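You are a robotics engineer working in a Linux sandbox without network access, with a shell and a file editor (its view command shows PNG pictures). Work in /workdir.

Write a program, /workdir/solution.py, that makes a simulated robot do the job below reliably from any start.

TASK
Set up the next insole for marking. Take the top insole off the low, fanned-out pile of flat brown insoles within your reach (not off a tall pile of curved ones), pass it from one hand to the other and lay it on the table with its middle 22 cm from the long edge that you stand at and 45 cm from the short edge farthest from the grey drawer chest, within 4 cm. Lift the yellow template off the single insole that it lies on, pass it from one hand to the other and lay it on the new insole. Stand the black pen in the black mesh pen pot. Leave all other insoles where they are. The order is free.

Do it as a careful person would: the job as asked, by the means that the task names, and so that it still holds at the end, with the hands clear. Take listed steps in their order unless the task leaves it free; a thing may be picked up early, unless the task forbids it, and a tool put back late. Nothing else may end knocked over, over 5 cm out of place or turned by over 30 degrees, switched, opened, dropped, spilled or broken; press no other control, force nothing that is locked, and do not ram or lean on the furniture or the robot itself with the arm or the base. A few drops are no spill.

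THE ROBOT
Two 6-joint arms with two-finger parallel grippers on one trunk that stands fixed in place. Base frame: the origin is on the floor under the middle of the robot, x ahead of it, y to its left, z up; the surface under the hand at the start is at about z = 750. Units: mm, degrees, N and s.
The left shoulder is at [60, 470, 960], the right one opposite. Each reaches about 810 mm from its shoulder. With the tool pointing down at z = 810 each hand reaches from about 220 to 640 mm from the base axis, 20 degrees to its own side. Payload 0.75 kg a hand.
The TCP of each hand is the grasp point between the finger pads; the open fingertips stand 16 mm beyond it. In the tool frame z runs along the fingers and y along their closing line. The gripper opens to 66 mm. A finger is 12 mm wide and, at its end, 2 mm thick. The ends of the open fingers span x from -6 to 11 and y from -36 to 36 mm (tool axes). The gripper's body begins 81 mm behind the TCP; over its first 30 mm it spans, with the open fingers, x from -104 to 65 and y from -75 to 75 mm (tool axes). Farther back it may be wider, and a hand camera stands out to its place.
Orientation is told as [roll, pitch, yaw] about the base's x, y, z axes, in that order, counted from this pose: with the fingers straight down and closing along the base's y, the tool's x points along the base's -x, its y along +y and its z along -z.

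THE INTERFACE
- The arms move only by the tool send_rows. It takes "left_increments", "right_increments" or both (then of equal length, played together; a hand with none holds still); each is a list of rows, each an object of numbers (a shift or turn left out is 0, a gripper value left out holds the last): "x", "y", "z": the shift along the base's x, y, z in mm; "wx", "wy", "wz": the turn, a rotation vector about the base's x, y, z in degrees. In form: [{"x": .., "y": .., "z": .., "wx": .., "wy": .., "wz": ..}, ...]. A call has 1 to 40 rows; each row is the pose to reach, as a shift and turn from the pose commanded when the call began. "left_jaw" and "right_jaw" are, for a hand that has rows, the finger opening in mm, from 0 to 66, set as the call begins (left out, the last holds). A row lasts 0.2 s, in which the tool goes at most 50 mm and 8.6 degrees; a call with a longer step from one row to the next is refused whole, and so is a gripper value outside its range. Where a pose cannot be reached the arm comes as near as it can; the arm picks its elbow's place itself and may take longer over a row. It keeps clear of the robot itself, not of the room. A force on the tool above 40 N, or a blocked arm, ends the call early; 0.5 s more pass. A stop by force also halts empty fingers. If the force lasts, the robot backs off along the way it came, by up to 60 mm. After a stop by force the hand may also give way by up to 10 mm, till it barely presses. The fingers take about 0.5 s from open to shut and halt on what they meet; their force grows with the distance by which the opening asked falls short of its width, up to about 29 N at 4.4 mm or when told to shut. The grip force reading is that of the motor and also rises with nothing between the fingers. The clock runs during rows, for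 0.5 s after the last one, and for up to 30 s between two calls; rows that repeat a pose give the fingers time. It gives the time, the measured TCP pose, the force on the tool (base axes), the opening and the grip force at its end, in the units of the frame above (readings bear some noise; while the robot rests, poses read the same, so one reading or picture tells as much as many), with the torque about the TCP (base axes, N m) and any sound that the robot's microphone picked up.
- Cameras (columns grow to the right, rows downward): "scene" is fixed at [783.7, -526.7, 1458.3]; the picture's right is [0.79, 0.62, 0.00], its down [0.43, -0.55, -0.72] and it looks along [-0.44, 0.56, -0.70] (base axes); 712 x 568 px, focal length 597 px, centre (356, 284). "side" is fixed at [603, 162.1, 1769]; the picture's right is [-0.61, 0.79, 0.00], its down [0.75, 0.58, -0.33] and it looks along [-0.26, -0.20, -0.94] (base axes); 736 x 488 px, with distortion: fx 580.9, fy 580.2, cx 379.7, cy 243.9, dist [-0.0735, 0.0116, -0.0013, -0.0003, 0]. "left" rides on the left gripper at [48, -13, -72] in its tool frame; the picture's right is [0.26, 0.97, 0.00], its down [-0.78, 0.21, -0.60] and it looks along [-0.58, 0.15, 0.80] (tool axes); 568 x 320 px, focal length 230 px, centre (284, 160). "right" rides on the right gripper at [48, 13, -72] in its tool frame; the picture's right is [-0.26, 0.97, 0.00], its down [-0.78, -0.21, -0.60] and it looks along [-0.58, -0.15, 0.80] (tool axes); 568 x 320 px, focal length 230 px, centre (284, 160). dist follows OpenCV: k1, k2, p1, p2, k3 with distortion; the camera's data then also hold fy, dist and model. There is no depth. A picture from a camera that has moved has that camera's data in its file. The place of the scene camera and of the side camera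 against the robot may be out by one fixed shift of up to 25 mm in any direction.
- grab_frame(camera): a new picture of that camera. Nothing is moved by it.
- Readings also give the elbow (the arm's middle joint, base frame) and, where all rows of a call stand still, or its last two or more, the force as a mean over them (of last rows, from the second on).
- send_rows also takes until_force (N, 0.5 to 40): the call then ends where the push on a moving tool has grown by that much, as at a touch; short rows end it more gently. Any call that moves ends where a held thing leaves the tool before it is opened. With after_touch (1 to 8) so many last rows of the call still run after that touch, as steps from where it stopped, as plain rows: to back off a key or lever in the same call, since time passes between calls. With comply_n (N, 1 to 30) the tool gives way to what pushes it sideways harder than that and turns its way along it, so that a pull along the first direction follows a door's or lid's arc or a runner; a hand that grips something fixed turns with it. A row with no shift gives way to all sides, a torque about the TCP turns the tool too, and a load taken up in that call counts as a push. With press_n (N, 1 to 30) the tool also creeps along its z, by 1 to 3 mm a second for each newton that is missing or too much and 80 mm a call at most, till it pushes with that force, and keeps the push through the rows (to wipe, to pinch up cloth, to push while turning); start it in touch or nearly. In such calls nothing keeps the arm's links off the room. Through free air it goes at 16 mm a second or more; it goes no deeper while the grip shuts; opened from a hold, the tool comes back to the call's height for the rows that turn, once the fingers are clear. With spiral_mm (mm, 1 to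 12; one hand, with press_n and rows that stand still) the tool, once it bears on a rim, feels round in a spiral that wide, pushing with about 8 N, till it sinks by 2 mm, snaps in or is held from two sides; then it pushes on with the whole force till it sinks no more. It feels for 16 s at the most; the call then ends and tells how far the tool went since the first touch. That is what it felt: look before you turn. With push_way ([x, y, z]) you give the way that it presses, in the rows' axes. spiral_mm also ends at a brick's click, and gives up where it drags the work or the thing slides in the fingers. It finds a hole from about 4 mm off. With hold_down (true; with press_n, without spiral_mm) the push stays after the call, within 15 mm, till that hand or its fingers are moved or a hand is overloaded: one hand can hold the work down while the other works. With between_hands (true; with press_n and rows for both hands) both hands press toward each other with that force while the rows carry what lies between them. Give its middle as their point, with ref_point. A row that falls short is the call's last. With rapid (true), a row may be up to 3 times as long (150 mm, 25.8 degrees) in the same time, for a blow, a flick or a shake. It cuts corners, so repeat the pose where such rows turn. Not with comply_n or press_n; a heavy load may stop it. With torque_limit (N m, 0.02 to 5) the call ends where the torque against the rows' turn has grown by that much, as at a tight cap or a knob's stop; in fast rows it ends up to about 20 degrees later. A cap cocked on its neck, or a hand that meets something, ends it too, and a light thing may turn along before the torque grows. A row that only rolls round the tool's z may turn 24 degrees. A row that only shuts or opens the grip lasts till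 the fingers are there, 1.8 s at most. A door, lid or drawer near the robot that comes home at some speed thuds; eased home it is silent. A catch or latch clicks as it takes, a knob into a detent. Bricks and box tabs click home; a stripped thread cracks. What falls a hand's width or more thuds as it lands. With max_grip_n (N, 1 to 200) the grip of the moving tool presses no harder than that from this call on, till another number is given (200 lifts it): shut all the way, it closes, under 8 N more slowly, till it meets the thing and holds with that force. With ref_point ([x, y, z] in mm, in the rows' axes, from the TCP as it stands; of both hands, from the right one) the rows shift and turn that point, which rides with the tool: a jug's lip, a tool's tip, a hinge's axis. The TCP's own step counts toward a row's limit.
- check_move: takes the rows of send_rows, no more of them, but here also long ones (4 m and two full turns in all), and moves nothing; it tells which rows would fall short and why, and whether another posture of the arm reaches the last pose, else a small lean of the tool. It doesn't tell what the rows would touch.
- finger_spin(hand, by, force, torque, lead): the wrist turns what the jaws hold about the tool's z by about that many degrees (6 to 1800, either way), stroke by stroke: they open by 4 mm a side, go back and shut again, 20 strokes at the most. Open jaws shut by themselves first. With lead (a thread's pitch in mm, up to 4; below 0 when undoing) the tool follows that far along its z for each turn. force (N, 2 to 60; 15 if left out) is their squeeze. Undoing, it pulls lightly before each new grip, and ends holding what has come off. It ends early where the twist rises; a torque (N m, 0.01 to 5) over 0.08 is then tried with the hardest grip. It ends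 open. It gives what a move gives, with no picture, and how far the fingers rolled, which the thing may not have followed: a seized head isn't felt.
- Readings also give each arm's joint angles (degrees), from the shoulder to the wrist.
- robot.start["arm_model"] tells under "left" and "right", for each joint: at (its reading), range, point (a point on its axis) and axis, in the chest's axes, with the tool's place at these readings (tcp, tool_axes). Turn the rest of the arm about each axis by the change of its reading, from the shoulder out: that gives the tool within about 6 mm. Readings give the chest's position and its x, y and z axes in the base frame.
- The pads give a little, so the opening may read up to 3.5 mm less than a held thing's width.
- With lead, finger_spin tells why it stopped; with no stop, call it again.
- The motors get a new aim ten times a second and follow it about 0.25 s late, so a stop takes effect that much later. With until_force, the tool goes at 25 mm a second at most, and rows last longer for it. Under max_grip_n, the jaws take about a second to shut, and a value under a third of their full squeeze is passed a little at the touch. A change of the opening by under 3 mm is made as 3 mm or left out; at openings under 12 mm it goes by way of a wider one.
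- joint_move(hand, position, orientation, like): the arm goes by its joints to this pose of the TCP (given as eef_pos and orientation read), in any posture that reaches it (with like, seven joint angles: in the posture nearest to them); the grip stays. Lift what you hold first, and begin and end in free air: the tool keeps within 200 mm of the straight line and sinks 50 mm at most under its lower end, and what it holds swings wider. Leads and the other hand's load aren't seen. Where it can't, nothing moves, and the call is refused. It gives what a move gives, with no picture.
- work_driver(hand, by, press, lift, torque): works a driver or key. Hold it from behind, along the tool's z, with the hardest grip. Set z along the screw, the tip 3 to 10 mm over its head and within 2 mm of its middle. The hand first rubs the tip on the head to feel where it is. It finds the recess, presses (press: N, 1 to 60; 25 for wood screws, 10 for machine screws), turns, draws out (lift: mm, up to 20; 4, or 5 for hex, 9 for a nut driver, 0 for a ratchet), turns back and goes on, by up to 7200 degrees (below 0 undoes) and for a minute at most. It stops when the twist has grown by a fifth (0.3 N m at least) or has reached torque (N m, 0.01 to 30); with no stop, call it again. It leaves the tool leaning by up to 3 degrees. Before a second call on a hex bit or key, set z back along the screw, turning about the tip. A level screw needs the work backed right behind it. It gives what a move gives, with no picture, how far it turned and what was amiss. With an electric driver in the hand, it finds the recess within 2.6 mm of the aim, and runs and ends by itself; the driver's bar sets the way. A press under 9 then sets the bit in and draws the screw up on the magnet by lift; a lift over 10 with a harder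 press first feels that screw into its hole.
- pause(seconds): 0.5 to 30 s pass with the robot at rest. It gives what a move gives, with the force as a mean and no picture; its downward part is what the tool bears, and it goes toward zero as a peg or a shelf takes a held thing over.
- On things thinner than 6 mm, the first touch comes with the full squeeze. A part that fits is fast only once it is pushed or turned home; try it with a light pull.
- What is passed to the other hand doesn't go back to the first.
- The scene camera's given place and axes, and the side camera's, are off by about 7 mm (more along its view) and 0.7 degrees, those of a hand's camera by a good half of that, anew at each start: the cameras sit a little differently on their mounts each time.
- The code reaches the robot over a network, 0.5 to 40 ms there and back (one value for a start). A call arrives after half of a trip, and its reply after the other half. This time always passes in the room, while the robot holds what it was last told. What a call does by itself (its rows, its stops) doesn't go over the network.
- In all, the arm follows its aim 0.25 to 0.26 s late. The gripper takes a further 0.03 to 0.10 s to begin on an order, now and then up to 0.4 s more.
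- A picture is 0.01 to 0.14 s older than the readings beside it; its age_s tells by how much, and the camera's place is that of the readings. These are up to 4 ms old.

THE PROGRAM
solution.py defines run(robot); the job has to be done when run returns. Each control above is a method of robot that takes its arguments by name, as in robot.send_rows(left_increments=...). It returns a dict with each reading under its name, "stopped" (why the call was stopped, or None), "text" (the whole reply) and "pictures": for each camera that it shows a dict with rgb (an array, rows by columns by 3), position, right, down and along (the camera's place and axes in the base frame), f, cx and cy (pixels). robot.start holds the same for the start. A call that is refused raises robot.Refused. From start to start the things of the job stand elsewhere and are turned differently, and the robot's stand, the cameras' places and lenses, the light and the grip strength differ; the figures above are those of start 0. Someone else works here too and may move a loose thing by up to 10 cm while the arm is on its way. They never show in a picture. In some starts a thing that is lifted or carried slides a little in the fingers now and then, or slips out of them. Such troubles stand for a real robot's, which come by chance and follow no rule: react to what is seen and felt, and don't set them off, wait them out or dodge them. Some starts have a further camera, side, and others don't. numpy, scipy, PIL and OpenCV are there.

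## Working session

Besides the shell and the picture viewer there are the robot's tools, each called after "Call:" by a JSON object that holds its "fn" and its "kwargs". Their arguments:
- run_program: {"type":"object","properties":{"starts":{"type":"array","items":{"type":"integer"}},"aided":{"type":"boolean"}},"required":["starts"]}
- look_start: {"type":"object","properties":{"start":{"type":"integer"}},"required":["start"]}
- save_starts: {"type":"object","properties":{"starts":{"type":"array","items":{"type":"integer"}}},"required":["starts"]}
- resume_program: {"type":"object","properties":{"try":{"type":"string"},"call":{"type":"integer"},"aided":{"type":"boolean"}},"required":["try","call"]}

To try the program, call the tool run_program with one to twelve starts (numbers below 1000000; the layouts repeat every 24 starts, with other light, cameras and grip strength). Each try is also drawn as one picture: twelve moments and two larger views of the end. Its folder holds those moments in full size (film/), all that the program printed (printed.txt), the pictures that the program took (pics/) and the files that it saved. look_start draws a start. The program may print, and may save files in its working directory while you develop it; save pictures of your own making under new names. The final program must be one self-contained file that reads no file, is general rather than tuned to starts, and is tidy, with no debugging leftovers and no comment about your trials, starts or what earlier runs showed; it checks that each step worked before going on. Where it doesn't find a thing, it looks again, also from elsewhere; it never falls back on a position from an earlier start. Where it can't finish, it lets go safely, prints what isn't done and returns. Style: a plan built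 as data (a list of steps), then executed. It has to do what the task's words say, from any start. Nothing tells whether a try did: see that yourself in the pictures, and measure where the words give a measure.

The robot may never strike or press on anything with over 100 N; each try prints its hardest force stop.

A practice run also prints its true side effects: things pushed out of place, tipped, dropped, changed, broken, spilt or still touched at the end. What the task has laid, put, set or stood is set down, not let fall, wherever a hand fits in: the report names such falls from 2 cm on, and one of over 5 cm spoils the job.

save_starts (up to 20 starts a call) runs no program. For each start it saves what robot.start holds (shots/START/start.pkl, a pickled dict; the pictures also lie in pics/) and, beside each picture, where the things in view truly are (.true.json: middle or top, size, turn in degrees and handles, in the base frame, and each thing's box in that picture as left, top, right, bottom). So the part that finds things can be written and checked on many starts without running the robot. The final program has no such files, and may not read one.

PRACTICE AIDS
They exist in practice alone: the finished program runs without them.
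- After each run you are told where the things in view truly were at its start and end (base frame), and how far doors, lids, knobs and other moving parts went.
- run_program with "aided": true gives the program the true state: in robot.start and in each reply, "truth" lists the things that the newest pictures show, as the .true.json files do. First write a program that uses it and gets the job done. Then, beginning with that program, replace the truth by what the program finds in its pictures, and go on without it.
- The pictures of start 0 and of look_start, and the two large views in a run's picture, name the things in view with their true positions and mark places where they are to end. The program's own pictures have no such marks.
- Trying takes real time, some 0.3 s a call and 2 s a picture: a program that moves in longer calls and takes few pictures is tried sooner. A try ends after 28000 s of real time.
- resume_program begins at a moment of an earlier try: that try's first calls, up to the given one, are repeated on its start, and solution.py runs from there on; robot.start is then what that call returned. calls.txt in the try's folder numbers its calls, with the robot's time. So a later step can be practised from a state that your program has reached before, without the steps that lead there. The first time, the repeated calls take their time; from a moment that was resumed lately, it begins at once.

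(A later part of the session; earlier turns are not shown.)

```bash
cd /workdir/dev; cat p1_geometry.py p2_picture.py p3_shape.py p3b_models.py; cat sm.py lg.sh mix.py
```

```text
import contextlib
import copy
import itertools
from collections import namedtuple
from dataclasses import dataclass

import cv2
import numpy as np
from scipy import ndimage
from scipy.interpolate import CubicSpline
from scipy.spatial.transform import Rotation

# Lengths are in mm and angles in degrees. A pose is a 4 x 4 matrix, in the base frame unless said otherwise.


# ---------------------------------------------------------------- poses

def pose(shift=(0, 0, 0), turn=(0, 0, 0)):
    """The pose with this position and this rotation vector."""
    result = np.eye(4)
    result[:3, :3] = cv2.Rodrigues(np.radians(np.asarray(turn, float)))[0]
    result[:3, 3] = shift
    return result


def shifted(x=0.0, y=0.0, z=0.0):
    return pose((x, y, z))


def turned(x=0.0, y=0.0, z=0.0):
    return pose(turn=(x, y, z))


def inverse(frame):
    result = np.eye(4)
    result[:3, :3] = frame[:3, :3].T
    result[:3, 3] = -frame[:3, :3].T @ frame[:3, 3]
    return result


def apply(frame, points):
    return np.asarray(points, float) @ frame[:3, :3].T + frame[:3, 3]


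def turn_of(frame):
    return np.degrees(Rotation.from_matrix(frame[:3, :3]).as_rotvec())


def difference(start, end):
    """The shift and the turn, in base axes, that lead from one pose to another."""
    return np.r_[end[:3, 3] - start[:3, 3], turn_of(end @ inverse(start))]


def moved(frame, step):
    """The pose after a shift and a turn about its own origin, both in base axes."""
    result = pose(turn=step[3:]) @ frame
    result[:3, 3] = frame[:3, 3] + step[:3]
    return result


def heading(frame):
    return np.degrees(np.arctan2(frame[1, 0], frame[0, 0]))


def level(position, yaw):
    return pose(position, (0, 0, yaw))


def levelled(frame):
    return level(frame[:3, 3], heading(frame))


def raised(frame, height):
    return shifted(z=height) @ frame


def apart(one, other):
    """The distance between two poses as seen from above."""
    return length(one[:2, 3] - other[:2, 3])


def wrapped(angle):
    return (angle + 180.0) % 360.0 - 180.0


def length(vector):
    return np.linalg.norm(vector, axis=-1)


def unit(vector):
    return vector / (length(vector)[..., None] + 1e-12)


def ramp(value, zero, one):
    return np.clip((value - zero) / (one - zero), 0.0, 1.0)


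# ---------------------------------------------------------------- pictures

def camera_pose(data):
    frame = np.eye(4)
    axes = np.array([data["right"], data["down"], data["along"]], float).T
    frame[:3, :3] = Rotation.from_matrix(axes).as_matrix()
    frame[:3, 3] = data["position"]
    return frame


class Picture:
    """An undistorted picture and the pose of the camera that took it."""

    def __init__(self, data):
        self.focal = np.array([data["f"], data.get("fy", data["f"])], float)
        self.centre = np.array([data["cx"], data["cy"]], float)
        self.pose = camera_pose(data)
        rgb = np.ascontiguousarray(data["rgb"], np.uint8)
        if data.get("dist") is not None:
            matrix = np.array([[self.focal[0], 0, self.centre[0]], [0, self.focal[1], self.centre[1]], [0, 0, 1]])
            rgb = cv2.undistort(rgb, matrix, np.array(data["dist"], float))
        self.rgb = cv2.GaussianBlur(rgb.astype(np.float32), (0, 0), 0.6)
        self.usable = np.ones(rgb.shape[:2], np.uint8)

    @property
    def eye(self):
        return self.pose[:3, 3]

    def project(self, points):
        local = apply(inverse(self.pose), points)
        return local[..., :2] / np.maximum(local[..., 2:], 1.0) * self.focal + self.centre

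    def rays(self, pixels):
        flat = (np.asarray(pixels, float) - self.centre) / self.focal
        return unit(np.concatenate([flat, np.ones_like(flat[..., :1])], -1) @ self.pose[:3, :3].T)

    def on_plane(self, pixels, height):
        rays = self.rays(pixels)
        return self.eye + rays * ((height - self.eye[2]) / rays[..., 2:])

    def sample(self, pixels, layer=None):
        """The values at these pixels (an array of rows by columns by 2); zero outside the picture."""
        pixels = np.clip(pixels, -9999, 9999).astype(np.float32)
        return cv2.remap(self.rgb if layer is None else layer, pixels, None, cv2.INTER_LINEAR)

    def shows(self, pixels):
        return self.sample(pixels, np.pad(self.usable[1:-1, 1:-1], 1).astype(np.float32)) > 0.99


def hues(rgb):
    """The logarithms of red over green and of green over blue, which shade leaves alone."""
    logs = np.log(rgb + 4.0)
    return logs[..., 0] - logs[..., 1], logs[..., 1] - logs[..., 2]


def yellow(rgb):
    red, green = hues(rgb)
    plain = ramp(green, 0.42, 0.58) * ramp(red, 0.50, 0.38) * ramp(rgb[..., 0], 70, 105)
    glaring = ramp(rgb[..., 0], 215, 240) * ramp(green - red, 0.12, 0.22) * ramp(green, 0.16, 0.26)
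    return np.maximum(plain, glaring)


def brown(rgb):
    red, green = hues(rgb)
    return (ramp(red + green, 0.20, 0.36) * ramp(green, 0.62, 0.50) * ramp(red - green, 0.30, 0.18)
            * ramp(rgb[..., 0], 30, 50) * ramp(np.minimum(green - red, (rgb[..., 0] - 200) / 180), 0.22, 0.12))


def grey(rgb):
    red, green = hues(rgb)
    return ramp(np.abs(red + green - 0.05), 0.34, 0.24)


def black(rgb):
    return ramp(rgb.max(-1), 85, 50)


def tabletop(rgb):
    """The table and the flat things on it."""
    return np.maximum(ramp(rgb[..., 2], 45, 72), yellow(rgb) * ramp(rgb[..., 0], 140, 170))


def dark(rgb):
    """What is not as light as the bare table near it."""
    light = rgb.mean(-1) * grey(rgb)
    table = cv2.dilate(cv2.medianBlur(light.astype(np.uint8), 9), np.ones((17, 17)))
    return ramp(light / np.maximum(table, 70), 0.82, 0.60)


def find_edges(picture, pixels, normals, reach, colour):
    """Looks along each outward normal for the place where this colour ends.

    Gives the distances in pixels and, from 0 to 1, how clear each edge is."""
    spacing, side = 0.5, 5
    half = int(reach / spacing)
    steps = np.arange(-half - side, half + side + 1) * spacing
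    path = pixels[:, None] + normals[:, None] * steps[:, None]
    rgb, shown = picture.sample(path), picture.shows(path)
    match = colour(rgb)
    inner, outer, middle = slice(0, -2 * side), slice(2 * side, None), slice(side, -side)
    change = rgb[:, outer] - rgb[:, inner]
    slope = np.maximum((np.gradient(rgb, axis=1)[:, middle] * unit(change)).sum(-1), 0)
    clarity = match[:, inner] * (1 - match[:, outer]) * shown[:, inner] * shown[:, outer] * ramp(length(change), 8, 35)
    score = slope / (length(change) + 30) * clarity * np.exp(-0.5 * (steps[middle] / (reach + 1)) ** 2)
    rows, best = np.arange(len(pixels)), np.clip(score.argmax(1), 1, 2 * half - 1)
    before, peak, after = (slope[rows, best + k] for k in (-1, 0, 1))
    fraction = np.clip(0.5 * (before - after) / np.minimum(before - 2 * peak + after, -1e-6), -1, 1)
    return steps[middle][best] + fraction * spacing, clarity[rows, best] * (score[rows, best] > 0.03)


def find_ridges(picture, pixels, across, along, reach):
    """Looks for the middle of a light band; across and along are the pixels that one mm makes at each place.

    Gives the distances in mm and, from 0 to 1, how clear each band is."""
    spacing, side = 0.25, 12
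    half = int(reach / spacing)
    steps = np.arange(-half - side, half + side + 1) * spacing
    path = pixels[:, None] + across[:, None] * steps[:, None]
    light = sum(np.log(picture.sample(path + along[:, None] * k).sum(-1) + 12) for k in (-3, -1, 1, 3)) / 4
    light = ndimage.gaussian_filter1d(light, 0.7 / spacing, axis=1)
    height = light[:, side:-side] - (light[:, :-2 * side] + light[:, 2 * side:]) / 2
    rows = np.arange(len(pixels))
    best = (height * np.exp(-0.5 * (steps[side:-side] / (reach + 1)) ** 2)).argmax(1)
    inside = (best > 0) & (best < 2 * half) & picture.shows(path).all(1)
    return steps[side:-side][best], ramp(height[rows, best], 0.01, 0.08) * inside


def adjusted(picture, frame, guess, spread, points, normals, gaps, weights):
    """One least-squares step that moves a thing's points onto the edges found for them.

    spread tells how far (three shifts, three turns) the pose may be from the guess."""
    seen = picture.project(apply(frame, points))
    slopes = np.array([((picture.project(apply(moved(frame, step), points)) - seen) * normals).sum(1)
                       for step in 0.01 * np.eye(6)]).T / 0.01
    pull = np.asarray(spread, float) ** -2
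    system = (slopes.T * weights) @ slopes + np.diag(pull)
    return moved(frame, np.linalg.solve(system, slopes.T @ (gaps * weights) + pull * difference(frame, guess)))


def trust(gaps, reach):
    """Weights that let far edges count little."""
    return 1 / (1 + (gaps / max(0.6, reach / 2.5)) ** 2) ** 2 / max(0.7, reach / 2) ** 2

# ---------------------------------------------------------------- flat things, found by their outline

class Outline:
    """The rim of a thing in its own frame: its length along x, z up from the plane that it rests on.

    It has one or more parts, all of which must be seen. A part is a list of stretches, and a stretch is
    (rounding of the edge, half height of its wall, points counterclockwise)."""

    def __init__(self, colour, parts, grain, yaws=range(-180, 180, 6), band=None):
        self.colour, self.grain, self.yaws, self.band = colour, grain, yaws, band
        points, tangents, traits = [], [], []
        for part, stretches in enumerate(parts):
            for rounding, wall, corners in stretches:
                run = np.r_[0, np.cumsum(length(np.diff(corners, axis=0)))]
                curve = CubicSpline(run, corners, bc_type="periodic" if corners[0] == corners[-1] else "natural")
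                at = np.linspace(2, run[-1] - 2, max(2, int(run[-1] / 4)))
                points.append(curve(at))
                tangents.append(unit(curve(at, 1)))
                traits += [(part, rounding, wall)] * len(at)
        self.points, self.tangents = np.vstack(points), np.vstack(tangents)
        self.part, self.rounding, self.wall = np.array(traits).T
        self.normals = unit(np.cross(self.tangents, (0, 0, 1)))

    def scaled(self, factors):
        """The outline of the same thing, squashed or stretched along its axes."""
        other = copy.copy(self)
        other.points, other.tangents = self.points * factors, unit(self.tangents * factors)
        other.normals = unit(np.cross(other.tangents, (0, 0, 1)))
        return other

    def stencil(self, part, yaw):
        """A filter for maps of the table that answers where this part of the rim has the colour inside it."""
        half = int(length(self.points[:, :2]).max() / self.grain) + 4
        kernel = np.zeros((2 * half + 1,) * 2, np.float32)
        points, normals = self.points[self.part == part], self.normals[self.part == part]
        for offset, weight in ((-1.1, 1), (1.6, -1)):
            cells = apply(turned(z=yaw), points / self.grain + offset * normals)[:, :2].round().astype(int)
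            np.add.at(kernel, tuple(cells.T + half), weight / len(points))
        return kernel

    def search(self, picture, middle, radius, count):
        """The likeliest poses of the thing, lying level within a radius of a point and at its height, with scores."""
        extent = radius + length(self.points[:, :2]).max() + 10
        axes = [np.arange(max(middle[0] - extent, 100), middle[0] + extent, self.grain),
                np.arange(middle[1] - extent, middle[1] + extent, self.grain), [middle[2]]]
        ground = np.stack(np.meshgrid(*axes, indexing="ij"), -1)[:, :, 0]
        maps = {}
        for part in np.unique(self.part):
            pixels = picture.project(ground + (0, 0, self.points[self.part == part, 2].mean()))
            maps[part] = np.float32((self.colour(picture.sample(pixels)) - 0.5) * picture.shows(pixels))
        near, peaks, found = length(ground - middle) < radius, [], []
        for yaw in self.yaws:
            score = near * np.min([cv2.filter2D(layer, -1, self.stencil(part, yaw), borderType=cv2.BORDER_CONSTANT)
                                   for part, layer in maps.items()], 0)
            tops = (score > 0.12) & (score == cv2.dilate(score, np.ones((9, 9))))
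            peaks += sorted(zip(score[tops], map(tuple, ground[tops]), [yaw] * tops.sum()))[-count:]
        for score, place, yaw in sorted(peaks, reverse=True):
            frame = level(place, yaw)
            if len(found) < count and all(length(difference(frame, other)) > 25 for other, _ in found):
                found.append((frame, score))
        return found

    def silhouette(self, picture, frame):
        """The points of the rim that form its edge in the picture, their pixels, and the outward normals there."""
        eye = apply(inverse(frame), picture.eye)
        outward = unit(np.cross(self.tangents, eye - self.points))
        outward *= np.sign(eye[2] - self.points[:, 2:])
        rim = self.points + (outward - self.normals) * self.rounding[:, None]
        rim[:, 2] += self.wall * np.clip(8 * outward[:, 2], -1, 1)
        pixels = picture.project(apply(frame, rim))
        along = unit(picture.project(apply(frame, rim + self.tangents)) - pixels)
        normals = np.c_[along[:, 1], -along[:, 0]]
        side = ((picture.project(apply(frame, rim + outward)) - pixels) * normals).sum(1)
        return rim, pixels, normals * np.sign(side)[:, None]

    def measure(self, picture, frame, reach):
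        """The rim's points, their normals in the picture, the gaps to the edges found, and how clear these are.

        Where the rim lies on something of its own colour, the light band along it stands in for its edge."""
        points, pixels, normals = self.silhouette(picture, frame)
        gaps, clarity = find_edges(picture, pixels, normals, reach, self.colour)
        if self.band is not None and reach <= 3:
            band = self.points - self.normals * self.band[0] + (0, 0, self.band[1])
            middle, across, along = (picture.project(apply(frame, band + k)) for k in (0, self.normals, self.tangents))
            across, along = across - middle, along - middle
            offsets, light = find_ridges(picture, middle, across, along, reach)
            backed = self.colour(picture.sample(pixels[:, None] + 4 * normals[:, None]))[:, 0] > 0.5
            use = backed & (clarity < 0.3)
            points[use], clarity[use] = band[use], 0.6 * light[use]
            gaps[use] = (offsets * (across * normals).sum(1))[use]
        return points, normals, gaps, clarity

    def refined(self, picture, frame, guess, spread, reaches):
        """The pose that the edges lead to from a first one, and the share of the rim in view that bears it out."""
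        for reach in reaches:
            points, normals, gaps, clarity = self.measure(picture, frame, reach)
            frame = adjusted(picture, frame, guess, spread, points, normals, gaps, clarity * trust(gaps, reach))
        points, _, gaps, clarity = self.measure(picture, frame, 2)
        shown = picture.shows(picture.project(apply(frame, points))[None])
        return frame, (ramp(clarity, 0.05, 0.25) * ramp(np.abs(gaps), 1.8, 0.8)).sum() / max(shown.sum(), 0.4 * len(points))

    def fit(self, picture, guess, shift=6.0, turn=1.5):
        """The best pose near a guess that may be out by about this shift and turn, and how well it fits."""
        spread = np.r_[np.broadcast_to(shift, 3), np.broadcast_to(turn, 3)]
        fine = (4, 3, 3, 2, 2)
        rough, _ = self.refined(picture, guess, guess, spread, (30, 24, 18, 12, 8, 6))
        ray = unit(rough[:3, 3] - picture.eye)
        starts = [guess] + [shifted(*ray * k) @ rough for k in (0, -4, 4, -8, 8, -14, 14)]
        return max((self.refined(picture, start, guess, spread, fine) for start in starts),
                   key=lambda found: found[1] - 0.04 * length((found[0][:3, 3] - guess[:3, 3]) / spread[:3]))


INSOLE_RIM = [
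    (127.0, 3.7), (122.4, 20.1), (109.2, 32.8), (90.5, 42.8), (66.5, 46.3), (41.4, 43.5), (21.6, 35.9), (3.8, 28.8),
    (-13.6, 25.2), (-31.0, 25.2), (-53.5, 27.9), (-76.0, 30.1), (-93.6, 29.5), (-111.0, 23.7), (-121.9, 12.2),
    (-125.2, -0.1), (-123.2, -10.9), (-114.4, -23.3), (-98.4, -31.0), (-78.5, -33.3), (-56.0, -32.9), (-31.0, -33.0),
    (-8.6, -34.7), (11.4, -38.9), (31.4, -43.6), (54.0, -45.8), (77.0, -43.4), (97.6, -36.1), (113.4, -24.6),
    (122.7, -10.9), (127.0, 3.7)]


def arch(x):
    """The height of the middle of an insole's edge over the plane that it rests on."""
    return 3.0 + 5.0 * np.sin(np.pi * ramp(x, -127, 35)) ** 2


INSOLE = Outline(brown, [[(2.2, 0.67, [(x, y, arch(x)) for x, y in INSOLE_RIM])]], grain=4, band=(3.3, 2.7))
TEMPLATE = Outline(yellow, [[
    (0.8, 0, [(59.7, -37.1, 9.5), (73.5, -37.1, 9.0), (90.0, -32.3, 9.4), (102.5, -25.4, 9.5), (111.8, -14.3, 9.5),
              (114.8, 1.4, 9.4), (110.0, 17.0, 9.1), (100.3, 27.6, 8.9), (91.4, 33.2, 8.2)]),
    (0.8, 0, [(91.1, 33.2, 9.1), (90.5, 43.2, 8.7)]),
    (1.0, 2.8, [(89.9, 44.7, 4.3), (71.0, 49.6, 2.9), (47.7, 50.6, 4.0)]),
    (0.8, 0, [(47.2, 48.9, 8.1), (47.3, 40.2, 8.4)]),
    (0.8, 0, [(46.6, 40.3, 8.3), (29.5, 35.6, 8.2), (10.1, 27.7, 8.8), (-9.4, 21.7, 9.6), (-26.8, 20.0, 10.2),
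              (-43.4, 20.5, 10.3)]),
    (0.8, 0, [(-44.0, 20.3, 11.4), (-44.5, 36.5, 11.0)]),
    (1.0, 2.8, [(-45.2, 37.6, 6.8), (-65.0, 37.2, 6.5)]),
    (0.8, 0, [(-65.1, 35.7, 10.3), (-64.9, 21.4, 10.8)]),
    (0.8, 0, [(-65.6, 21.5, 8.5), (-84.7, 21.7, 8.6), (-99.6, 20.2, 7.3), (-110.9, 12.2, 7.0), (-114.0, -1.2, 6.9),
              (-108.2, -13.4, 7.3), (-95.9, -18.8, 7.8), (-79.8, -18.9, 9.0)]),
    (0.8, 0, [(-79.8, -19.9, 8.8), (-79.2, -34.4, 9.4)]),
    (1.0, 2.4, [(-77.9, -35.6, 4.7), (-51.4, -33.9, 4.4)]),
    (0.8, 0, [(-52.6, -32.0, 10.2), (-52.9, -17.7, 10.0)]),
    (0.8, 0, [(-51.2, -16.9, 10.4), (-28.8, -14.7, 10.4), (-8.6, -15.3, 9.5), (6.7, -18.8, 9.0), (16.4, -23.0, 9.0)]),
    (0.8, 0, [(15.9, -24.2, 7.7), (17.2, -33.6, 8.5)]),
    (1.0, 2.8, [(18.8, -36.8, 3.9), (39.4, -44.9, 3.6), (60.4, -49.6, 3.7)]),
    (0.8, 0, [(59.4, -47.0, 8.7), (58.7, -37.5, 8.5)])]], grain=4)


def pen_side(side):
    """One side of the pen's dark cap, label, grip and cone, with the ends of the first two."""
    flanks = [(4.9, -75, 4.9, -64, 4.9), (4.5, -56, 4.5, -27, 4.5), (5.2, 22, 5.2, 56, 5.2), (2.5, 56, 5.0, 72, 1.0)]
    ends = [(-75, 4.9), (-56, 4.5), (22, 5.2)] if side > 0 else [(-64, 4.9), (-27, 4.5)]
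    return ([(rounding, 0, [(x1, side * y1, 5), (x0, side * y0, 5)][::side]) for rounding, x0, y0, x1, y1 in flanks]
            + [(0, 2, [(x, side * y, 5), (x, -side * y, 5)]) for x, y in ends])


def circle(radius, height):
    return [(radius * np.cos(k * np.pi / 8), radius * np.sin(k * np.pi / 8), height) for k in [*range(16), 0]]


PEN = Outline(dark, [pen_side(1), pen_side(-1)], grain=2.5, yaws=range(-180, 180, 4))
POT = Outline(dark, [[(1.8, 1.3, circle(40.5, 95))], [(1.0, 1.0, circle(41, 2))]], grain=2, yaws=[0])
CORNER = Outline(tabletop, [[(0, 0, [(0, -50, 0), (0, -250, 0)])], [(0, 0, [(250, 0, 0), (50, 0, 0)])]],
                 grain=5, yaws=range(-30, 31, 3))
import sys,glob,re,numpy as np
for r in sorted(glob.glob('/workdir/runs/'+sys.argv[1]+'*')):
    L=open(r+'/log.txt').read().split('\n'); out=r.split('/')[-1]+':'; rel=''; ph=''
    for i,l in enumerate(L):
        t=re.sub(r' +',' ',l).replace('[ ','[').replace(' ]',']')
        if '== ' in t and 'find' not in t: ph=t.split('== ')[1]
        if ' rel ' in t: rel=t.split('rel ')[1]
        if 'jaw 0 ' in t: out+=f" {ph.replace('hand_over','ho').replace('take','tk').replace('insole','I').replace('template','T').strip()}({' '.join(rel[1:].split()[:3])}|{t.split('-> ')[1].split()[0]})"
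        if 'touch_down' in t and 'let_go' in ph: out+=' td%.0f'%float(t.split('touch_down ')[1].split()[0])
        if 'TROUBLE' in t or '!!' in t: out+='\n     '+t+'\n    '
    print(out)
#!/bin/bash
# lg.sh RUN from to
awk -v a="$2" -v b="$3" '{n=substr($1,2)+0; if(n>=a && n<=b) print}' /workdir/runs/$1/log.txt | sed -E 's/ +/ /g; s/\[ /[/g; s/ \]/]/g; s/ t=[0-9]+\]/]/' | cut -c1-${4:-170}
from rt import *
ims=[]
for a in sys.argv[1:]:
    run,n=a.split(':'); F,M,PICS=pickle.load(open(glob.glob(f'/workdir/runs/{run}')[0]+'/fits.pkl','rb')); n=int(n)
    fs=[f for f in F if f[1]==n]
    if fs:
        name,num,raw,P,us,g,T,q,pts=max(fs,key=lambda f:f[7]); p=Picture(raw); p.pose=P; p.usable=us
        O={'ins':INSOLE,'tpl':TEMPLATE}.get(name) or globals()[name.upper()]
        if name=='ins': O=O.scaled(np.ptp(pts,axis=0)/np.ptp(O.points,axis=0))
        im=draw(p,O,T,1.15 if p.rgb.shape[0]==320 else .8)
        e=cv2.resize(us,im.shape[1::-1]); im[cv2.Canny(e*255,50,100)>0]=(0,0,255)
        if p.rgb.shape[0]==320: im=im[::-1,::-1]
    else:
        im=PICS[n]['rgb']
        im=cv2.resize(im[::-1,::-1],None,fx=1.15,fy=1.15) if im.shape[0]==320 else cv2.resize(im,None,fx=368/im.shape[0],fy=368/im.shape[0],interpolation=cv2.INTER_AREA)
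    ims.append(label(np.ascontiguousarray(im),a))
save('z.png',sheet(ims,3 if len(ims)>4 else 2))
```

Call:
{"fn": "run_program", "kwargs": {"starts": [12,14,15,17,18,20,21,23,24,25,26,27]}}

```text
start 12: the program ran to its end; ended at 304 s after 201 calls; force stops 0; side effects: none; picture: runs/020_start12/film.png
truly, at the start (base frame, mm): right insole middle [510.0, 211.0, 796.0], turned 0.0 degrees; table marking spot top [600.0, -70.0, 750.0], turned -90.0 degrees; left marking template middle [415.0, 75.0, 759.0], turned -5.0 degrees; pen middle [424.0, -142.0, 755.0], turned -63.0 degrees; pen pot middle [680.0, -278.0, 799.0], turned 41.0 degrees
truly, at the end (base frame, mm): right insole middle [586.0, -150.0, 756.0], turned -10.0 degrees; table marking spot top [600.0, -70.0, 750.0], turned -90.0 degrees; left marking template middle [422.0, 76.0, 759.0], turned -4.0 degrees; pen middle [687.0, -282.0, 815.0], turned -15.0 degrees; pen pot middle [680.0, -278.0, 799.0], turned 41.0 degrees; left insole middle [509.0, 215.0, 790.0], turned -1.0 degrees; left insole middle [510.0, 219.0, 784.0], turned 0.0 degrees; left insole middle [510.0, 226.0, 779.0], turned 0.0 degrees; left insole middle [510.0, 233.0, 773.0], turned 0.0 degrees; left insole middle [510.0, 240.0, 767.0], turned 0.0 degrees; left insole middle [510.0, 247.0, 761.0], turned 0.0 degrees; left insole middle [510.0, 254.0, 756.0], turned 0.0 degrees; left insole middle [447.0, 91.0, 755.0], turned 5.0 degrees
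Trying to lay the template on the insole: the insole is not where it was
Trying to lay the template on the insole: the insole is not where it was
Trying to lay the template on the insole: the insole is not where it was
Trying to lay the template on the insole: the insole is not where it was
Trying to lay the template on the insole: the insole is not where it was
Not done: lay the template on the insole
calls 201 pics 60 t 304.1

start 14: the program ran to its end; ended at 258 s after 174 calls; force stops 0; side effects: none; picture: runs/020_start14/film.png
truly, at the start (base frame, mm): right insole middle [560.0, 261.0, 796.0], turned 0.0 degrees; table marking spot top [650.0, -20.0, 750.0], turned -90.0 degrees; left marking template middle [465.0, 125.0, 759.0], turned -5.0 degrees; pen middle [474.0, -92.0, 755.0], turned -63.0 degrees; pen pot middle [597.0, -224.0, 799.0], turned -122.0 degrees
truly, at the end (base frame, mm): right insole middle [613.0, -42.0, 756.0], turned 11.0 degrees; table marking spot top [650.0, -20.0, 750.0], turned -90.0 degrees; left marking template middle [613.0, -40.0, 760.0], turned 10.0 degrees; pen middle [605.0, -224.0, 815.0], turned -3.0 degrees; pen pot middle [597.0, -224.0, 799.0], turned -122.0 degrees; left insole middle [560.0, 266.0, 790.0], turned -1.0 degrees; left insole middle [560.0, 269.0, 784.0], turned 0.0 degrees; left insole middle [560.0, 276.0, 779.0], turned 0.0 degrees; left insole middle [560.0, 283.0, 773.0], turned 0.0 degrees; left insole middle [560.0, 290.0, 767.0], turned 0.0 degrees; left insole middle [560.0, 297.0, 761.0], turned 0.0 degrees; left insole middle [560.0, 304.0, 756.0], turned 0.0 degrees; left insole middle [501.0, 140.0, 755.0], turned -1.0 degrees
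All done.
calls 174 pics 53 t 257.9

start 15: the program ran to its end; ended at 261 s after 170 calls; force stops 0; side effects: none; picture: runs/020_start15/film.png
truly, at the start (base frame, mm): right insole middle [560.0, 261.0, 796.0], turned 0.0 degrees; table marking spot top [650.0, -20.0, 750.0], turned -90.0 degrees; left marking template middle [465.0, 125.0, 759.0], turned -5.0 degrees; pen middle [474.0, -92.0, 755.0], turned -63.0 degrees; pen pot middle [620.0, -240.0, 799.0], turned 108.0 degrees
truly, at the end (base frame, mm): right insole middle [608.0, -51.0, 756.0], turned 11.0 degrees; table marking spot top [650.0, -20.0, 750.0], turned -90.0 degrees; left marking template middle [617.0, -49.0, 761.0], turned 10.0 degrees; pen middle [628.0, -242.0, 815.0], turned -9.0 degrees; pen pot middle [620.0, -240.0, 799.0], turned 108.0 degrees; left insole middle [560.0, 267.0, 790.0], turned -1.0 degrees; left insole middle [560.0, 270.0, 784.0], turned 0.0 degrees; left insole middle [560.0, 277.0, 779.0], turned 0.0 degrees; left insole middle [560.0, 284.0, 773.0], turned 0.0 degrees; left insole middle [560.0, 290.0, 767.0], turned 0.0 degrees; left insole middle [560.0, 297.0, 761.0], turned 0.0 degrees; left insole middle [560.0, 304.0, 756.0], turned 0.0 degrees; left insole middle [501.0, 141.0, 755.0], turned -2.0 degrees
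All done.
calls 170 pics 55 t 261.2

start 17: the program ran to its end; ended at 274 s after 164 calls; force stops 0; side effects: none; picture: runs/020_start17/film.png
truly, at the start (base frame, mm): right insole middle [510.0, 311.0, 796.0], turned 0.0 degrees; table marking spot top [600.0, 30.0, 750.0], turned -90.0 degrees; left marking template middle [415.0, 175.0, 759.0], turned -5.0 degrees; pen middle [424.0, -42.0, 755.0], turned -63.0 degrees; pen pot middle [604.0, -214.0, 799.0], turned 108.0 degrees; left insole middle [451.0, 197.0, 755.0], turned -3.0 degrees; left insole middle [510.0, 314.0, 790.0], turned 0.0 degrees; left insole middle [510.0, 319.0, 784.0], turned 0.0 degrees; left insole middle [510.0, 326.0, 778.0], turned 0.0 degrees; left insole middle [510.0, 333.0, 773.0], turned 0.0 degrees; left insole middle [510.0, 340.0, 767.0], turned 0.0 degrees; left insole middle [510.0, 347.0, 761.0], turned 0.0 degrees; left insole middle [510.0, 354.0, 756.0], turned 0.0 degrees
truly, at the end (base frame, mm): right insole middle [524.0, 300.0, 797.0], turned -19.0 degrees; table marking spot top [600.0, 30.0, 750.0], turned -90.0 degrees; left marking template middle [415.0, 175.0, 759.0], turned -5.0 degrees; pen middle [612.0, -219.0, 816.0], turned -3.0 degrees; pen pot middle [604.0, -214.0, 799.0], turned 108.0 degrees; left insole middle [515.0, 315.0, 790.0], turned -3.0 degrees; left insole middle [511.0, 318.0, 784.0], turned 0.0 degrees; left insole middle [511.0, 325.0, 778.0], turned 0.0 degrees; left insole middle [511.0, 332.0, 773.0], turned 0.0 degrees; left insole middle [511.0, 340.0, 767.0], turned 0.0 degrees; left insole middle [511.0, 347.0, 761.0], turned 0.0 degrees; left insole middle [511.0, 354.0, 756.0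], turned 0.0 degrees; left insole middle [451.0, 197.0, 755.0], turned -3.0 degrees
Trying to lay the insole on the marking place: the insole is not in the left hand
Trying to lay the insole on the marking place: the insole is not in the left hand
Trying to lay the insole on the marking place: the insole is not in the left hand
Trying to lay the insole on the marking place: the insole is not in the left hand
Trying to lay the insole on the marking place: the insole is not in the left hand
Not done: lay the insole on the marking place; lay the template on the insole
calls 164 pics 42 t 274.0

start 18: the program ran to its end; ended at 349 s after 220 calls; force stops 0; side effects: none; picture: runs/020_start18/film.png
truly, at the start (base frame, mm): right insole middle [560.0, 261.0, 796.0], turned 0.0 degrees; table marking spot top [650.0, -20.0, 750.0], turned -90.0 degrees; left marking template middle [465.0, 125.0, 759.0], turned -5.0 degrees; pen middle [474.0, -92.0, 755.0], turned -63.0 degrees; pen pot middle [752.0, -224.0, 799.0], turned 128.0 degrees
truly, at the end (base frame, mm): right insole middle [618.0, -55.0, 756.0], turned 9.0 degrees; table marking spot top [650.0, -20.0, 750.0], turned -90.0 degrees; left marking template middle [623.0, -52.0, 761.0], turned 9.0 degrees; pen middle [774.0, -224.0, 824.0], turned -1.0 degrees; pen pot middle [752.0, -224.0, 799.0], turned 128.0 degrees; left insole middle [559.0, 266.0, 790.0], turned -1.0 degrees; left insole middle [560.0, 270.0, 784.0], turned 0.0 degrees; left insole middle [560.0, 277.0, 779.0], turned 0.0 degrees; left insole middle [560.0, 283.0, 773.0], turned 0.0 degrees; left insole middle [560.0, 290.0, 767.0], turned 0.0 degrees; left insole middle [560.0, 297.0, 761.0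], turned 0.0 degrees; left insole middle [560.0, 304.0, 756.0], turned 0.0 degrees; left insole middle [501.0, 140.0, 755.0], turned -1.0 degrees
Trying to stand the pen in the pot: the pen is not in the pot
All done.
calls 220 pics 66 t 348.7

start 20: the program ran to its end; ended at 283 s after 192 calls; force stops 0; side effects: none; picture: runs/020_start20/film.png
truly, at the start (base frame, mm): right insole middle [410.0, 211.0, 796.0], turned 0.0 degrees; table marking spot top [500.0, -70.0, 750.0], turned -90.0 degrees; left marking template middle [315.0, 75.0, 759.0], turned -5.0 degrees; pen middle [324.0, -142.0, 755.0], turned -63.0 degrees; pen pot middle [445.0, -288.0, 799.0], turned -123.0 degrees; left insole middle [351.0, 97.0, 755.0], turned -3.0 degrees; left insole middle [410.0, 214.0, 790.0], turned 0.0 degrees; left insole middle [410.0, 219.0, 784.0], turned 0.0 degrees; left insole middle [410.0, 226.0, 778.0], turned 0.0 degrees; left insole middle [410.0, 233.0, 773.0], turned 0.0 degrees; left insole middle [410.0, 240.0, 767.0], turned 0.0 degrees; left insole middle [410.0, 247.0, 761.0], turned 0.0 degrees; left insole middle [410.0, 254.0, 756.0], turned 0.0 degrees; wedge insole middle [687.0, -38.0, 812.0], turned -102.0 degrees; wedge insole middle [700.0, -41.0, 835.0], turned -103.0 degrees; wedge insole middle [694.0, -36.0, 820.0], turned -101.0 degrees
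truly, at the end (base frame, mm): right insole middle [470.0, -100.0, 756.0], turned 11.0 degrees; table marking spot top [500.0, -70.0, 750.0], turned -90.0 degrees; left marking template middle [475.0, -93.0, 760.0], turned 9.0 degrees; pen middle [453.0, -290.0, 815.0], turned 0.0 degrees; pen pot middle [445.0, -288.0, 799.0], turned -123.0 degrees; left insole middle [410.0, 217.0, 790.0], turned -1.0 degrees; left insole middle [410.0, 220.0, 784.0], turned 0.0 degrees; left insole middle [410.0, 227.0, 779.0], turned 0.0 degrees; left insole middle [410.0, 233.0, 773.0], turned 0.0 degrees; left insole middle [410.0, 240.0, 767.0], turned 0.0 degrees; left insole middle [410.0, 247.0, 761.0], turned 0.0 degrees; left insole middle [410.0, 254.0, 756.0], turned 0.0 degrees; left insole middle [351.0, 86.0, 755.0], turned -2.0 degrees
Trying to lay the template on the insole: the left arm was stopped: stopped in row 7 (left hand): the held thing left the tool; the commanded pose is now the measured one
All done.
calls 192 pics 59 t 282.9

start 21: the program ran to its end; ended at 260 s after 173 calls; force stops 0; side effects: none; picture: runs/020_start21/film.png
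truly, at the start (base frame, mm): right insole middle [510.0, 311.0, 796.0], turned 0.0 degrees; table marking spot top [600.0, 30.0, 750.0], turned -90.0 degrees; left marking template middle [415.0, 175.0, 759.0], turned -5.0 degrees; pen middle [424.0, -42.0, 755.0], turned -63.0 degrees; pen pot middle [543.0, -199.0, 799.0], turned -131.0 degrees; left insole middle [451.0, 197.0, 755.0], turned -3.0 degrees; left insole middle [510.0, 314.0, 790.0], turned 0.0 degrees; left insole middle [510.0, 319.0, 784.0], turned 0.0 degrees; left insole middle [510.0, 326.0, 778.0], turned 0.0 degrees; left insole middle [510.0, 333.0, 773.0], turned 0.0 degrees; left insole middle [510.0, 340.0, 767.0], turned 0.0 degrees; left insole middle [510.0, 347.0, 761.0], turned 0.0 degrees; left insole middle [510.0, 354.0, 756.0], turned 0.0 degrees
truly, at the end (base frame, mm): right insole middle [557.0, 8.0, 756.0], turned 8.0 degrees; table marking spot top [600.0, 30.0, 750.0], turned -90.0 degrees; left marking template middle [560.0, 12.0, 760.0], turned 7.0 degrees; pen middle [548.0, -205.0, 816.0], turned -28.0 degrees; pen pot middle [543.0, -199.0, 799.0], turned -131.0 degrees; left insole middle [510.0, 316.0, 790.0], turned 0.0 degrees; left insole middle [510.0, 320.0, 784.0], turned 0.0 degrees; left insole middle [510.0, 327.0, 779.0], turned 0.0 degrees; left insole middle [510.0, 334.0, 773.0], turned 0.0 degrees; left insole middle [510.0, 340.0, 767.0], turned 0.0 degrees; left insole middle [510.0, 347.0, 761.0], turned 0.0 degrees; left insole middle [510.0, 354.0, 756.0], turned 0.0 degrees; left insole middle [452.0, 194.0, 755.0], turned -3.0 degrees
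All done.
calls 173 pics 54 t 259.9

start 23: the program ran to its end; ended at 254 s after 170 calls; force stops 0; side effects: none; picture: runs/020_start23/film.png
truly, at the start (base frame, mm): right insole middle [410.0, 261.0, 796.0], turned 0.0 degrees; table marking spot top [500.0, -20.0, 750.0], turned -90.0 degrees; left marking template middle [315.0, 125.0, 759.0], turned -5.0 degrees; pen middle [324.0, -92.0, 755.0], turned -63.0 degrees; pen pot middle [515.0, -254.0, 799.0], turned -2.0 degrees; left insole middle [351.0, 147.0, 755.0], turned -3.0 degrees; left insole middle [410.0, 264.0, 790.0], turned 0.0 degrees; left insole middle [410.0, 269.0, 784.0], turned 0.0 degrees; left insole middle [410.0, 276.0, 778.0], turned 0.0 degrees; left insole middle [410.0, 283.0, 773.0], turned 0.0 degrees; left insole middle [410.0, 290.0, 767.0], turned 0.0 degrees; left insole middle [410.0, 297.0, 761.0], turned 0.0 degrees; left insole middle [410.0, 304.0, 756.0], turned 0.0 degrees
truly, at the end (base frame, mm): right insole middle [468.0, -63.0, 756.0], turned 10.0 degrees; table marking spot top [500.0, -20.0, 750.0], turned -90.0 degrees; left marking template middle [472.0, -58.0, 760.0], turned 7.0 degrees; pen middle [534.0, -268.0, 825.0], turned -45.0 degrees; pen pot middle [515.0, -254.0, 799.0], turned -2.0 degrees; left insole middle [410.0, 266.0, 790.0], turned -1.0 degrees; left insole middle [410.0, 269.0, 784.0], turned 0.0 degrees; left insole middle [410.0, 276.0, 779.0], turned 0.0 degrees; left insole middle [410.0, 283.0, 773.0], turned 0.0 degrees; left insole middle [410.0, 290.0, 767.0], turned 0.0 degrees; left insole middle [410.0, 297.0, 761.0], turned 0.0 degrees; left insole middle [410.0, 304.0, 756.0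], turned 0.0 degrees; left insole middle [352.0, 139.0, 755.0], turned -1.0 degrees
All done.
calls 170 pics 54 t 253.5

start 24: the program ran to its end; ended at 260 s after 169 calls; force stops 0; side effects: none; picture: runs/020_start24/film.png
truly, at the start (base frame, mm): right insole middle [410.0, 261.0, 796.0], turned 0.0 degrees; table marking spot top [500.0, -20.0, 750.0], turned -90.0 degrees; left marking template middle [315.0, 125.0, 759.0], turned -5.0 degrees; pen middle [324.0, -92.0, 755.0], turned -63.0 degrees; pen pot middle [584.0, -209.0, 799.0], turned -66.0 degrees; left insole middle [351.0, 147.0, 755.0], turned -3.0 degrees; left insole middle [410.0, 264.0, 790.0], turned 0.0 degrees; left insole middle [410.0, 269.0, 784.0], turned 0.0 degrees; left insole middle [410.0, 276.0, 778.0], turned 0.0 degrees; left insole middle [410.0, 283.0, 773.0], turned 0.0 degrees; left insole middle [410.0, 290.0, 767.0], turned 0.0 degrees; left insole middle [410.0, 297.0, 761.0], turned 0.0 degrees; left insole middle [410.0, 304.0, 756.0], turned 0.0 degrees; paper slip middle [675.0, -110.0, 751.0], its own corners [[638.0, -85.0, 750.0], [638.0, -135.0, 750.0], [712.0, -135.0, 750.0], [712.0, -85.0, 750.0]], 100% lying open; wedge insole middle [700.0, 9.0, 835.0], turned -103.0 degrees; wedge insole middle [709.0, 3.0, 842.0], turned -103.0 degrees
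truly, at the end (base frame, mm): right insole middle [470.0, -53.0, 756.0], turned 11.0 degrees; table marking spot top [500.0, -20.0, 750.0], turned -90.0 degrees; left marking template middle [479.0, -45.0, 761.0], turned 10.0 degrees; pen middle [592.0, -209.0, 815.0], turned -6.0 degrees; pen pot middle [584.0, -209.0, 799.0], turned -66.0 degrees; left insole middle [410.0, 268.0, 790.0], turned -1.0 degrees; left insole middle [410.0, 270.0, 784.0], turned 0.0 degrees; left insole middle [410.0, 277.0, 779.0], turned 0.0 degrees; left insole middle [410.0, 284.0, 773.0], turned 0.0 degrees; left insole middle [410.0, 290.0, 767.0], turned 0.0 degrees; left insole middle [410.0, 297.0, 761.0], turned 0.0 degrees; left insole middle [410.0, 304.0, 756.0], turned 0.0 degrees; left insole middle [350.0, 141.0, 755.0], turned -1.0 degrees
All done.
calls 169 pics 54 t 259.5

start 25: the program ran to its end; ended at 260 s after 172 calls; force stops 0; side effects: none; picture: runs/020_start25/film.png
truly, at the start (base frame, mm): right insole middle [460.0, 211.0, 796.0], turned 0.0 degrees; table marking spot top [550.0, -70.0, 750.0], turned -90.0 degrees; left marking template middle [365.0, 75.0, 759.0], turned -5.0 degrees; pen middle [374.0, -142.0, 755.0], turned -63.0 degrees; pen pot middle [554.0, -266.0, 799.0], turned -175.0 degrees; left insole middle [401.0, 97.0, 755.0], turned -3.0 degrees; left insole middle [460.0, 214.0, 790.0], turned 0.0 degrees; left insole middle [460.0, 219.0, 784.0], turned 0.0 degrees; left insole middle [460.0, 226.0, 778.0], turned 0.0 degrees; left insole middle [460.0, 233.0, 773.0], turned 0.0 degrees; left insole middle [460.0, 240.0, 767.0], turned 0.0 degrees; left insole middle [460.0, 247.0, 761.0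], turned 0.0 degrees; left insole middle [460.0, 254.0, 756.0], turned 0.0 degrees
truly, at the end (base frame, mm): right insole middle [526.0, -109.0, 756.0], turned 12.0 degrees; table marking spot top [550.0, -70.0, 750.0], turned -90.0 degrees; left marking template middle [529.0, -104.0, 760.0], turned 10.0 degrees; pen middle [561.0, -270.0, 816.0], turned -10.0 degrees; pen pot middle [554.0, -266.0, 799.0], turned -175.0 degrees; left insole middle [461.0, 216.0, 790.0], turned 0.0 degrees; left insole middle [460.0, 220.0, 784.0], turned 0.0 degrees; left insole middle [460.0, 226.0, 779.0], turned 0.0 degrees; left insole middle [460.0, 233.0, 773.0], turned 0.0 degrees; left insole middle [460.0, 240.0, 767.0], turned 0.0 degrees; left insole middle [460.0, 247.0, 761.0], turned 0.0 degrees; left insole middle [460.0, 254.0, 756.0], turned 0.0 degrees; left insole middle [402.0, 87.0, 755.0], turned -1.0 degrees
All done.
calls 172 pics 54 t 259.6

start 26: the program ran to its end; ended at 244 s after 164 calls; force stops 0; side effects: none; picture: runs/020_start26/film.png
truly, at the start (base frame, mm): right insole middle [410.0, 261.0, 796.0], turned 0.0 degrees; table marking spot top [500.0, -20.0, 750.0], turned -90.0 degrees; left marking template middle [315.0, 125.0, 759.0], turned -5.0 degrees; pen middle [324.0, -92.0, 755.0], turned -63.0 degrees; pen pot middle [554.0, -214.0, 799.0], turned -69.0 degrees; left insole middle [351.0, 147.0, 755.0], turned -3.0 degrees; left insole middle [410.0, 264.0, 790.0], turned 0.0 degrees; left insole middle [410.0, 269.0, 784.0], turned 0.0 degrees; left insole middle [410.0, 276.0, 778.0], turned 0.0 degrees; left insole middle [410.0, 283.0, 773.0], turned 0.0 degrees; left insole middle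 [410.0, 290.0, 767.0], turned 0.0 degrees; left insole middle [410.0, 297.0, 761.0], turned 0.0 degrees; left insole middle [410.0, 304.0, 756.0], turned 0.0 degrees; wedge insole middle [700.0, 9.0, 835.0], turned -103.0 degrees; wedge insole middle [687.0, 12.0, 812.0], turned -102.0 degrees; wedge insole middle [694.0, 14.0, 820.0], turned -101.0 degrees
truly, at the end (base frame, mm): right insole middle [456.0, -62.0, 756.0], turned 7.0 degrees; table marking spot top [500.0, -20.0, 750.0], turned -90.0 degrees; left marking template middle [457.0, -57.0, 760.0], turned 7.0 degrees; pen middle [562.0, -214.0, 816.0], turned -3.0 degrees; pen pot middle [554.0, -214.0, 799.0], turned -69.0 degrees; left insole middle [410.0, 269.0, 790.0], turned -1.0 degrees; left insole middle [410.0, 270.0, 784.0], turned 0.0 degrees; left insole middle [410.0, 277.0, 779.0], turned 0.0 degrees; left insole middle [410.0, 284.0, 773.0], turned 0.0 degrees; left insole middle [410.0, 290.0, 767.0], turned 0.0 degrees; left insole middle [410.0, 297.0, 761.0], turned 0.0 degrees; left insole middle [410.0, 304.0, 756.0], turned 0.0 degrees; left insole middle [350.0, 142.0, 755.0], turned -1.0 degrees
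All done.
calls 164 pics 52 t 244.3

start 27: the program ran to its end; ended at 247 s after 166 calls; force stops 0; side effects: none; picture: runs/020_start27/film.png
truly, at the start (base frame, mm): right insole middle [410.0, 261.0, 796.0], turned 0.0 degrees; table marking spot top [500.0, -20.0, 750.0], turned -90.0 degrees; left marking template middle [315.0, 125.0, 759.0], turned -5.0 degrees; pen middle [324.0, -92.0, 755.0], turned -63.0 degrees; pen pot middle [486.0, -268.0, 799.0], turned 95.0 degrees; left insole middle [351.0, 147.0, 755.0], turned -3.0 degrees; left insole middle [410.0, 264.0, 790.0], turned 0.0 degrees; left insole middle [410.0, 269.0, 784.0], turned 0.0 degrees; left insole middle [410.0, 276.0, 778.0], turned 0.0 degrees; left insole middle [410.0, 283.0, 773.0], turned 0.0 degrees; left insole middle [410.0, 290.0, 767.0], turned 0.0 degrees; left insole middle [410.0, 297.0, 761.0], turned 0.0 degrees; left insole middle [410.0, 304.0, 756.0], turned 0.0 degrees
truly, at the end (base frame, mm): right insole middle [469.0, -44.0, 756.0], turned 8.0 degrees; table marking spot top [500.0, -20.0, 750.0], turned -90.0 degrees; left marking template middle [471.0, -39.0, 760.0], turned 8.0 degrees; pen middle [493.0, -273.0, 816.0], turned -15.0 degrees; pen pot middle [486.0, -268.0, 799.0], turned 95.0 degrees; left insole middle [410.0, 266.0, 790.0], turned 0.0 degrees; left insole middle [410.0, 270.0, 784.0], turned 0.0 degrees; left insole middle [410.0, 277.0, 779.0], turned 0.0 degrees; left insole middle [410.0, 283.0, 773.0], turned 0.0 degrees; left insole middle [410.0, 290.0, 767.0], turned 0.0 degrees; left insole middle [410.0, 297.0, 761.0], turned 0.0 degrees; left insole middle [410.0, 304.0, 756.0],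 turned 0.0 degrees; left insole middle [350.0, 140.0, 755.0], turned -2.0 degrees
All done.
calls 166 pics 53 t 246.5
```

```bash
cd /workdir/dev; python3 sm.py 020 | cut -c1-260; echo; grep -n "== \|TROUBLE" /workdir/runs/020_start12/log.txt | cut -c1-100 | head -60
```

```text
020_start12: tk_pen(-53.2 0.5 13.7|8.4) td13 tk I(-49.1 -2.3 -0.9|44.3) ho I(-99.2 -0.7 -1.3|37.8) td7 tk T(-22.4 1.6 7.1|34.3) ho T(-89.7 -0.5 -0.2|38.9)
     [156 t=235] TROUBLE the insole is not where it was
    
     [162 t=242] TROUBLE the insole is not where it was
    
     [168 t=249] TROUBLE the insole is not where it was
    
     [174 t=256] TROUBLE the insole is not where it was
    
     [180 t=264] TROUBLE the insole is not where it was
     td21
020_start14: tk_pen(-51.8 1.2 13.5|8.4) td14 tk I(-49.3 -1.6 -0.3|42.9) ho I(-98.1 -0.2 -1.9|36.9) td8 tk T(-21.8 2.8 6.7|34.5) ho T(-88.4 0.1 -1.6|39.0) td11
020_start15: tk_pen(-52.4 -1.1 15.4|8.1) td9 tk I(-46.8 -2.2 -0.5|39.8) ho I(-98.4 -1.1 -4.4|35.4) td4 tk T(-28.9 1.9 5.9|34.5) ho T(-89.2 0.1 -0.6|38.7) td5
020_start17: tk_pen(-53.7 2.1 14.3|7.9) td12 tk I(-48.2 -2.3 -0.3|40.0)
     [84 t=126] TROUBLE the insole is not in the left hand
    
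     [98 t=151] TROUBLE the insole is not in the left hand
    
     [114 t=178] TROUBLE the insole is not in the left hand
    
     [128 t=203] TROUBLE the insole is not in the left hand
    
     [143 t=230] TROUBLE the insole is not in the left hand
     td7
     [156 t=256] TROUBLE the insole has slipped out
    
020_start18: tk_pen(51.8 2.1 17.1|8.8)
     [30 t=57] !! right hand out of reach, approached as far as the arm can row 17 (row 17: joint 6 at its end (1 is at the shoulder); short by 6.0 mm and 5.0 degrees)
    
     [32 t=58] !! right hand out of reach, approached as far as the arm can row 2 (row 2: joint 6 at its end (1 is at the shoulder); short by 11.0 mm and 4.0 degrees)
    
     [33 t=60] !! right hand out of reach, approached as far as the arm can row 3 (row 3: joint 6 at its end (1 is at the shoulder); short by 7.0 mm and 4.0 degrees)
    
     [34 t=61] !! right hand out of reach, approached as far as the arm can row 3 (row 3: joint 6 at its end (1 is at the shoulder); short by 6.0 mm and 4.0 degrees)
    
     [35 t=62] !! right hand out of reach, approached as far as the arm can row 3 (row 3: joint 6 at its end (1 is at the shoulder); short by 6.0 mm and 4.0 degrees)
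    
     [37 t=64] !! right hand out of reach, approached as far as the arm can row 5 (row 5: joint 6 at its end (1 is at the shoulder); short by 11.0 mm and 1.0 degrees)
     td32
     [52 t=82] TROUBLE the pen is not in the pot
     tk_pen(-54.3 0.9 14.5|8.0) td12 tk I(-47.7 -2.2 -0.6|39.6) ho I(-101. -1.1 -4.3|35.0) td3 tk T(-21.3 2.3 6.3|34.2) ho T(-88.6 1.2 0.8|38.8) td9
020_start20: tk_pen(-52.4 0.3 13.9|8.1) td13 tk I(-45.8 -2.1 -0.7|41.6) ho I(-99.3 -2.3 -4.|35.5) td5 tk T(-20.1 2.1 6.9|34.6)
     [130 t=189] !! stopped stopped in row 7 (left hand): the held thing left the tool; the commanded pose is now the measured one
    
     [130 t=189] TROUBLE the left arm was stopped: stopped in row 7 (left hand): the held thing left the tool; the commanded pose is now the measured one
     tk T(-19.9 2.1 5.1|35.4) ho T(-89. -0.3 0.5|38.9) td8
020_start21: tk_pen(-51.8 2.1 13.5|8.1) td14 tk I(-48.5 -1.7 0.3|40.9) ho I(-98.1 -0.8 -3.3|36.1) td6 tk T(-22.7 1. 7.3|34.3) ho T(-89.2 2.3 1.3|38.9) td13
020_start23: tk_pen(-52.7 0. 13.5|8.2) td18 tk I(-48.2 -2.4 -0.|39.9) ho I(-98.8 -1.1 -3.2|35.6) td4 tk T(-20.4 0.9 6.9|34.6) ho T(-90.2 0.3 -0.5|38.9) td9
020_start24: tk_pen(-51.8 1.1 12.8|8.2) td18 tk I(-46.7 -1.7 -0.4|40.1) ho I(-98.3 -0.2 -3.4|35.3) td6 tk T(-20.7 2.2 6.8|34.3) ho T(-90. 0.1 0.7|38.9) td8
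020_start25: tk_pen(-52.8 -1.9 16.1|8.0) td13 tk I(-47.8 -2.3 -0.3|40.7) ho I(-97.7 -1.1 -3.3|36.1) td5 tk T(-22.7 0.5 6.8|34.2) ho T(-89.6 0.2 1.3|38.8) td10
020_start26: tk_pen(-53.7 1.5 13.5|8.4) td16 tk I(-49.1 -0.7 -0.5|42.9) ho I(-100.3 -1.9 -3.3|36.6) td1 tk T(-21.5 1.7 6.9|34.5) ho T(-90.2 1.3 2.1|39.0) td10
020_start27: tk_pen(-50.9 2.1 11.8|8.1) td11 tk I(-46. -2.2 -0.3|41.8) ho I(-98.2 -0.1 -2.|36.4) td2 tk T(-20.6 2.1 6.9|34.6) ho T(-89.4 0.2 -0.7|38.9) td10

2:[1 t=3] == find right pen pot
10:[6 t=10] == find right pen
19:[11 t=22] == take_pen
38:[26 t=42] == stand_pen
48:[32 t=54] == let_go pen 
54:[41 t=68] == check_pen
55:[41 t=68] == find right pen pot
62:[45 t=78] == recover
66:[49 t=86] == find_goal
67:[49 t=86] == find left table's corner
77:[55 t=92] == find left insole
88:[60 t=98] == take insole
110:[78 t=120] == hand_over insole
131:[95 t=148] == lay insole
138:[101 t=156] == let_go insole 
144:[109 t=169] == check_insole
145:[109 t=169] == find right insole
156:[112 t=176] == recover
159:[114 t=181] == find left template
168:[118 t=185] == take template
190:[135 t=203] == hand_over template
211:[152 t=231] == lay template
216:[156 t=235] TROUBLE the insole is not where it was
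217:[156 t=235] == recover
220:[158 t=239] == find right template
222:[158 t=239] == take template
223:[158 t=239] == hand_over template
224:[158 t=239] == lay template
229:[162 t=242] TROUBLE the insole is not where it was
230:[162 t=242] == recover
233:[164 t=246] == find right template
235:[164 t=246] == take template
236:[164 t=246] == hand_over template
237:[164 t=246] == lay template
242:[168 t=249] TROUBLE the insole is not where it was
243:[168 t=249] == recover
246:[170 t=254] == find right template
248:[170 t=254] == take template
249:[170 t=254] == hand_over template
250:[170 t=254] == lay template
255:[174 t=256] TROUBLE the insole is not where it was
256:[174 t=256] == recover
259:[176 t=261] == find right template
261:[176 t=261] == take template
262:[176 t=261] == hand_over template
263:[176 t=261] == lay template
268:[180 t=264] TROUBLE the insole is not where it was
269:[180 t=264] == recover
274:[184 t=273] == let_go template 
280:[195 t=289] == recover
```

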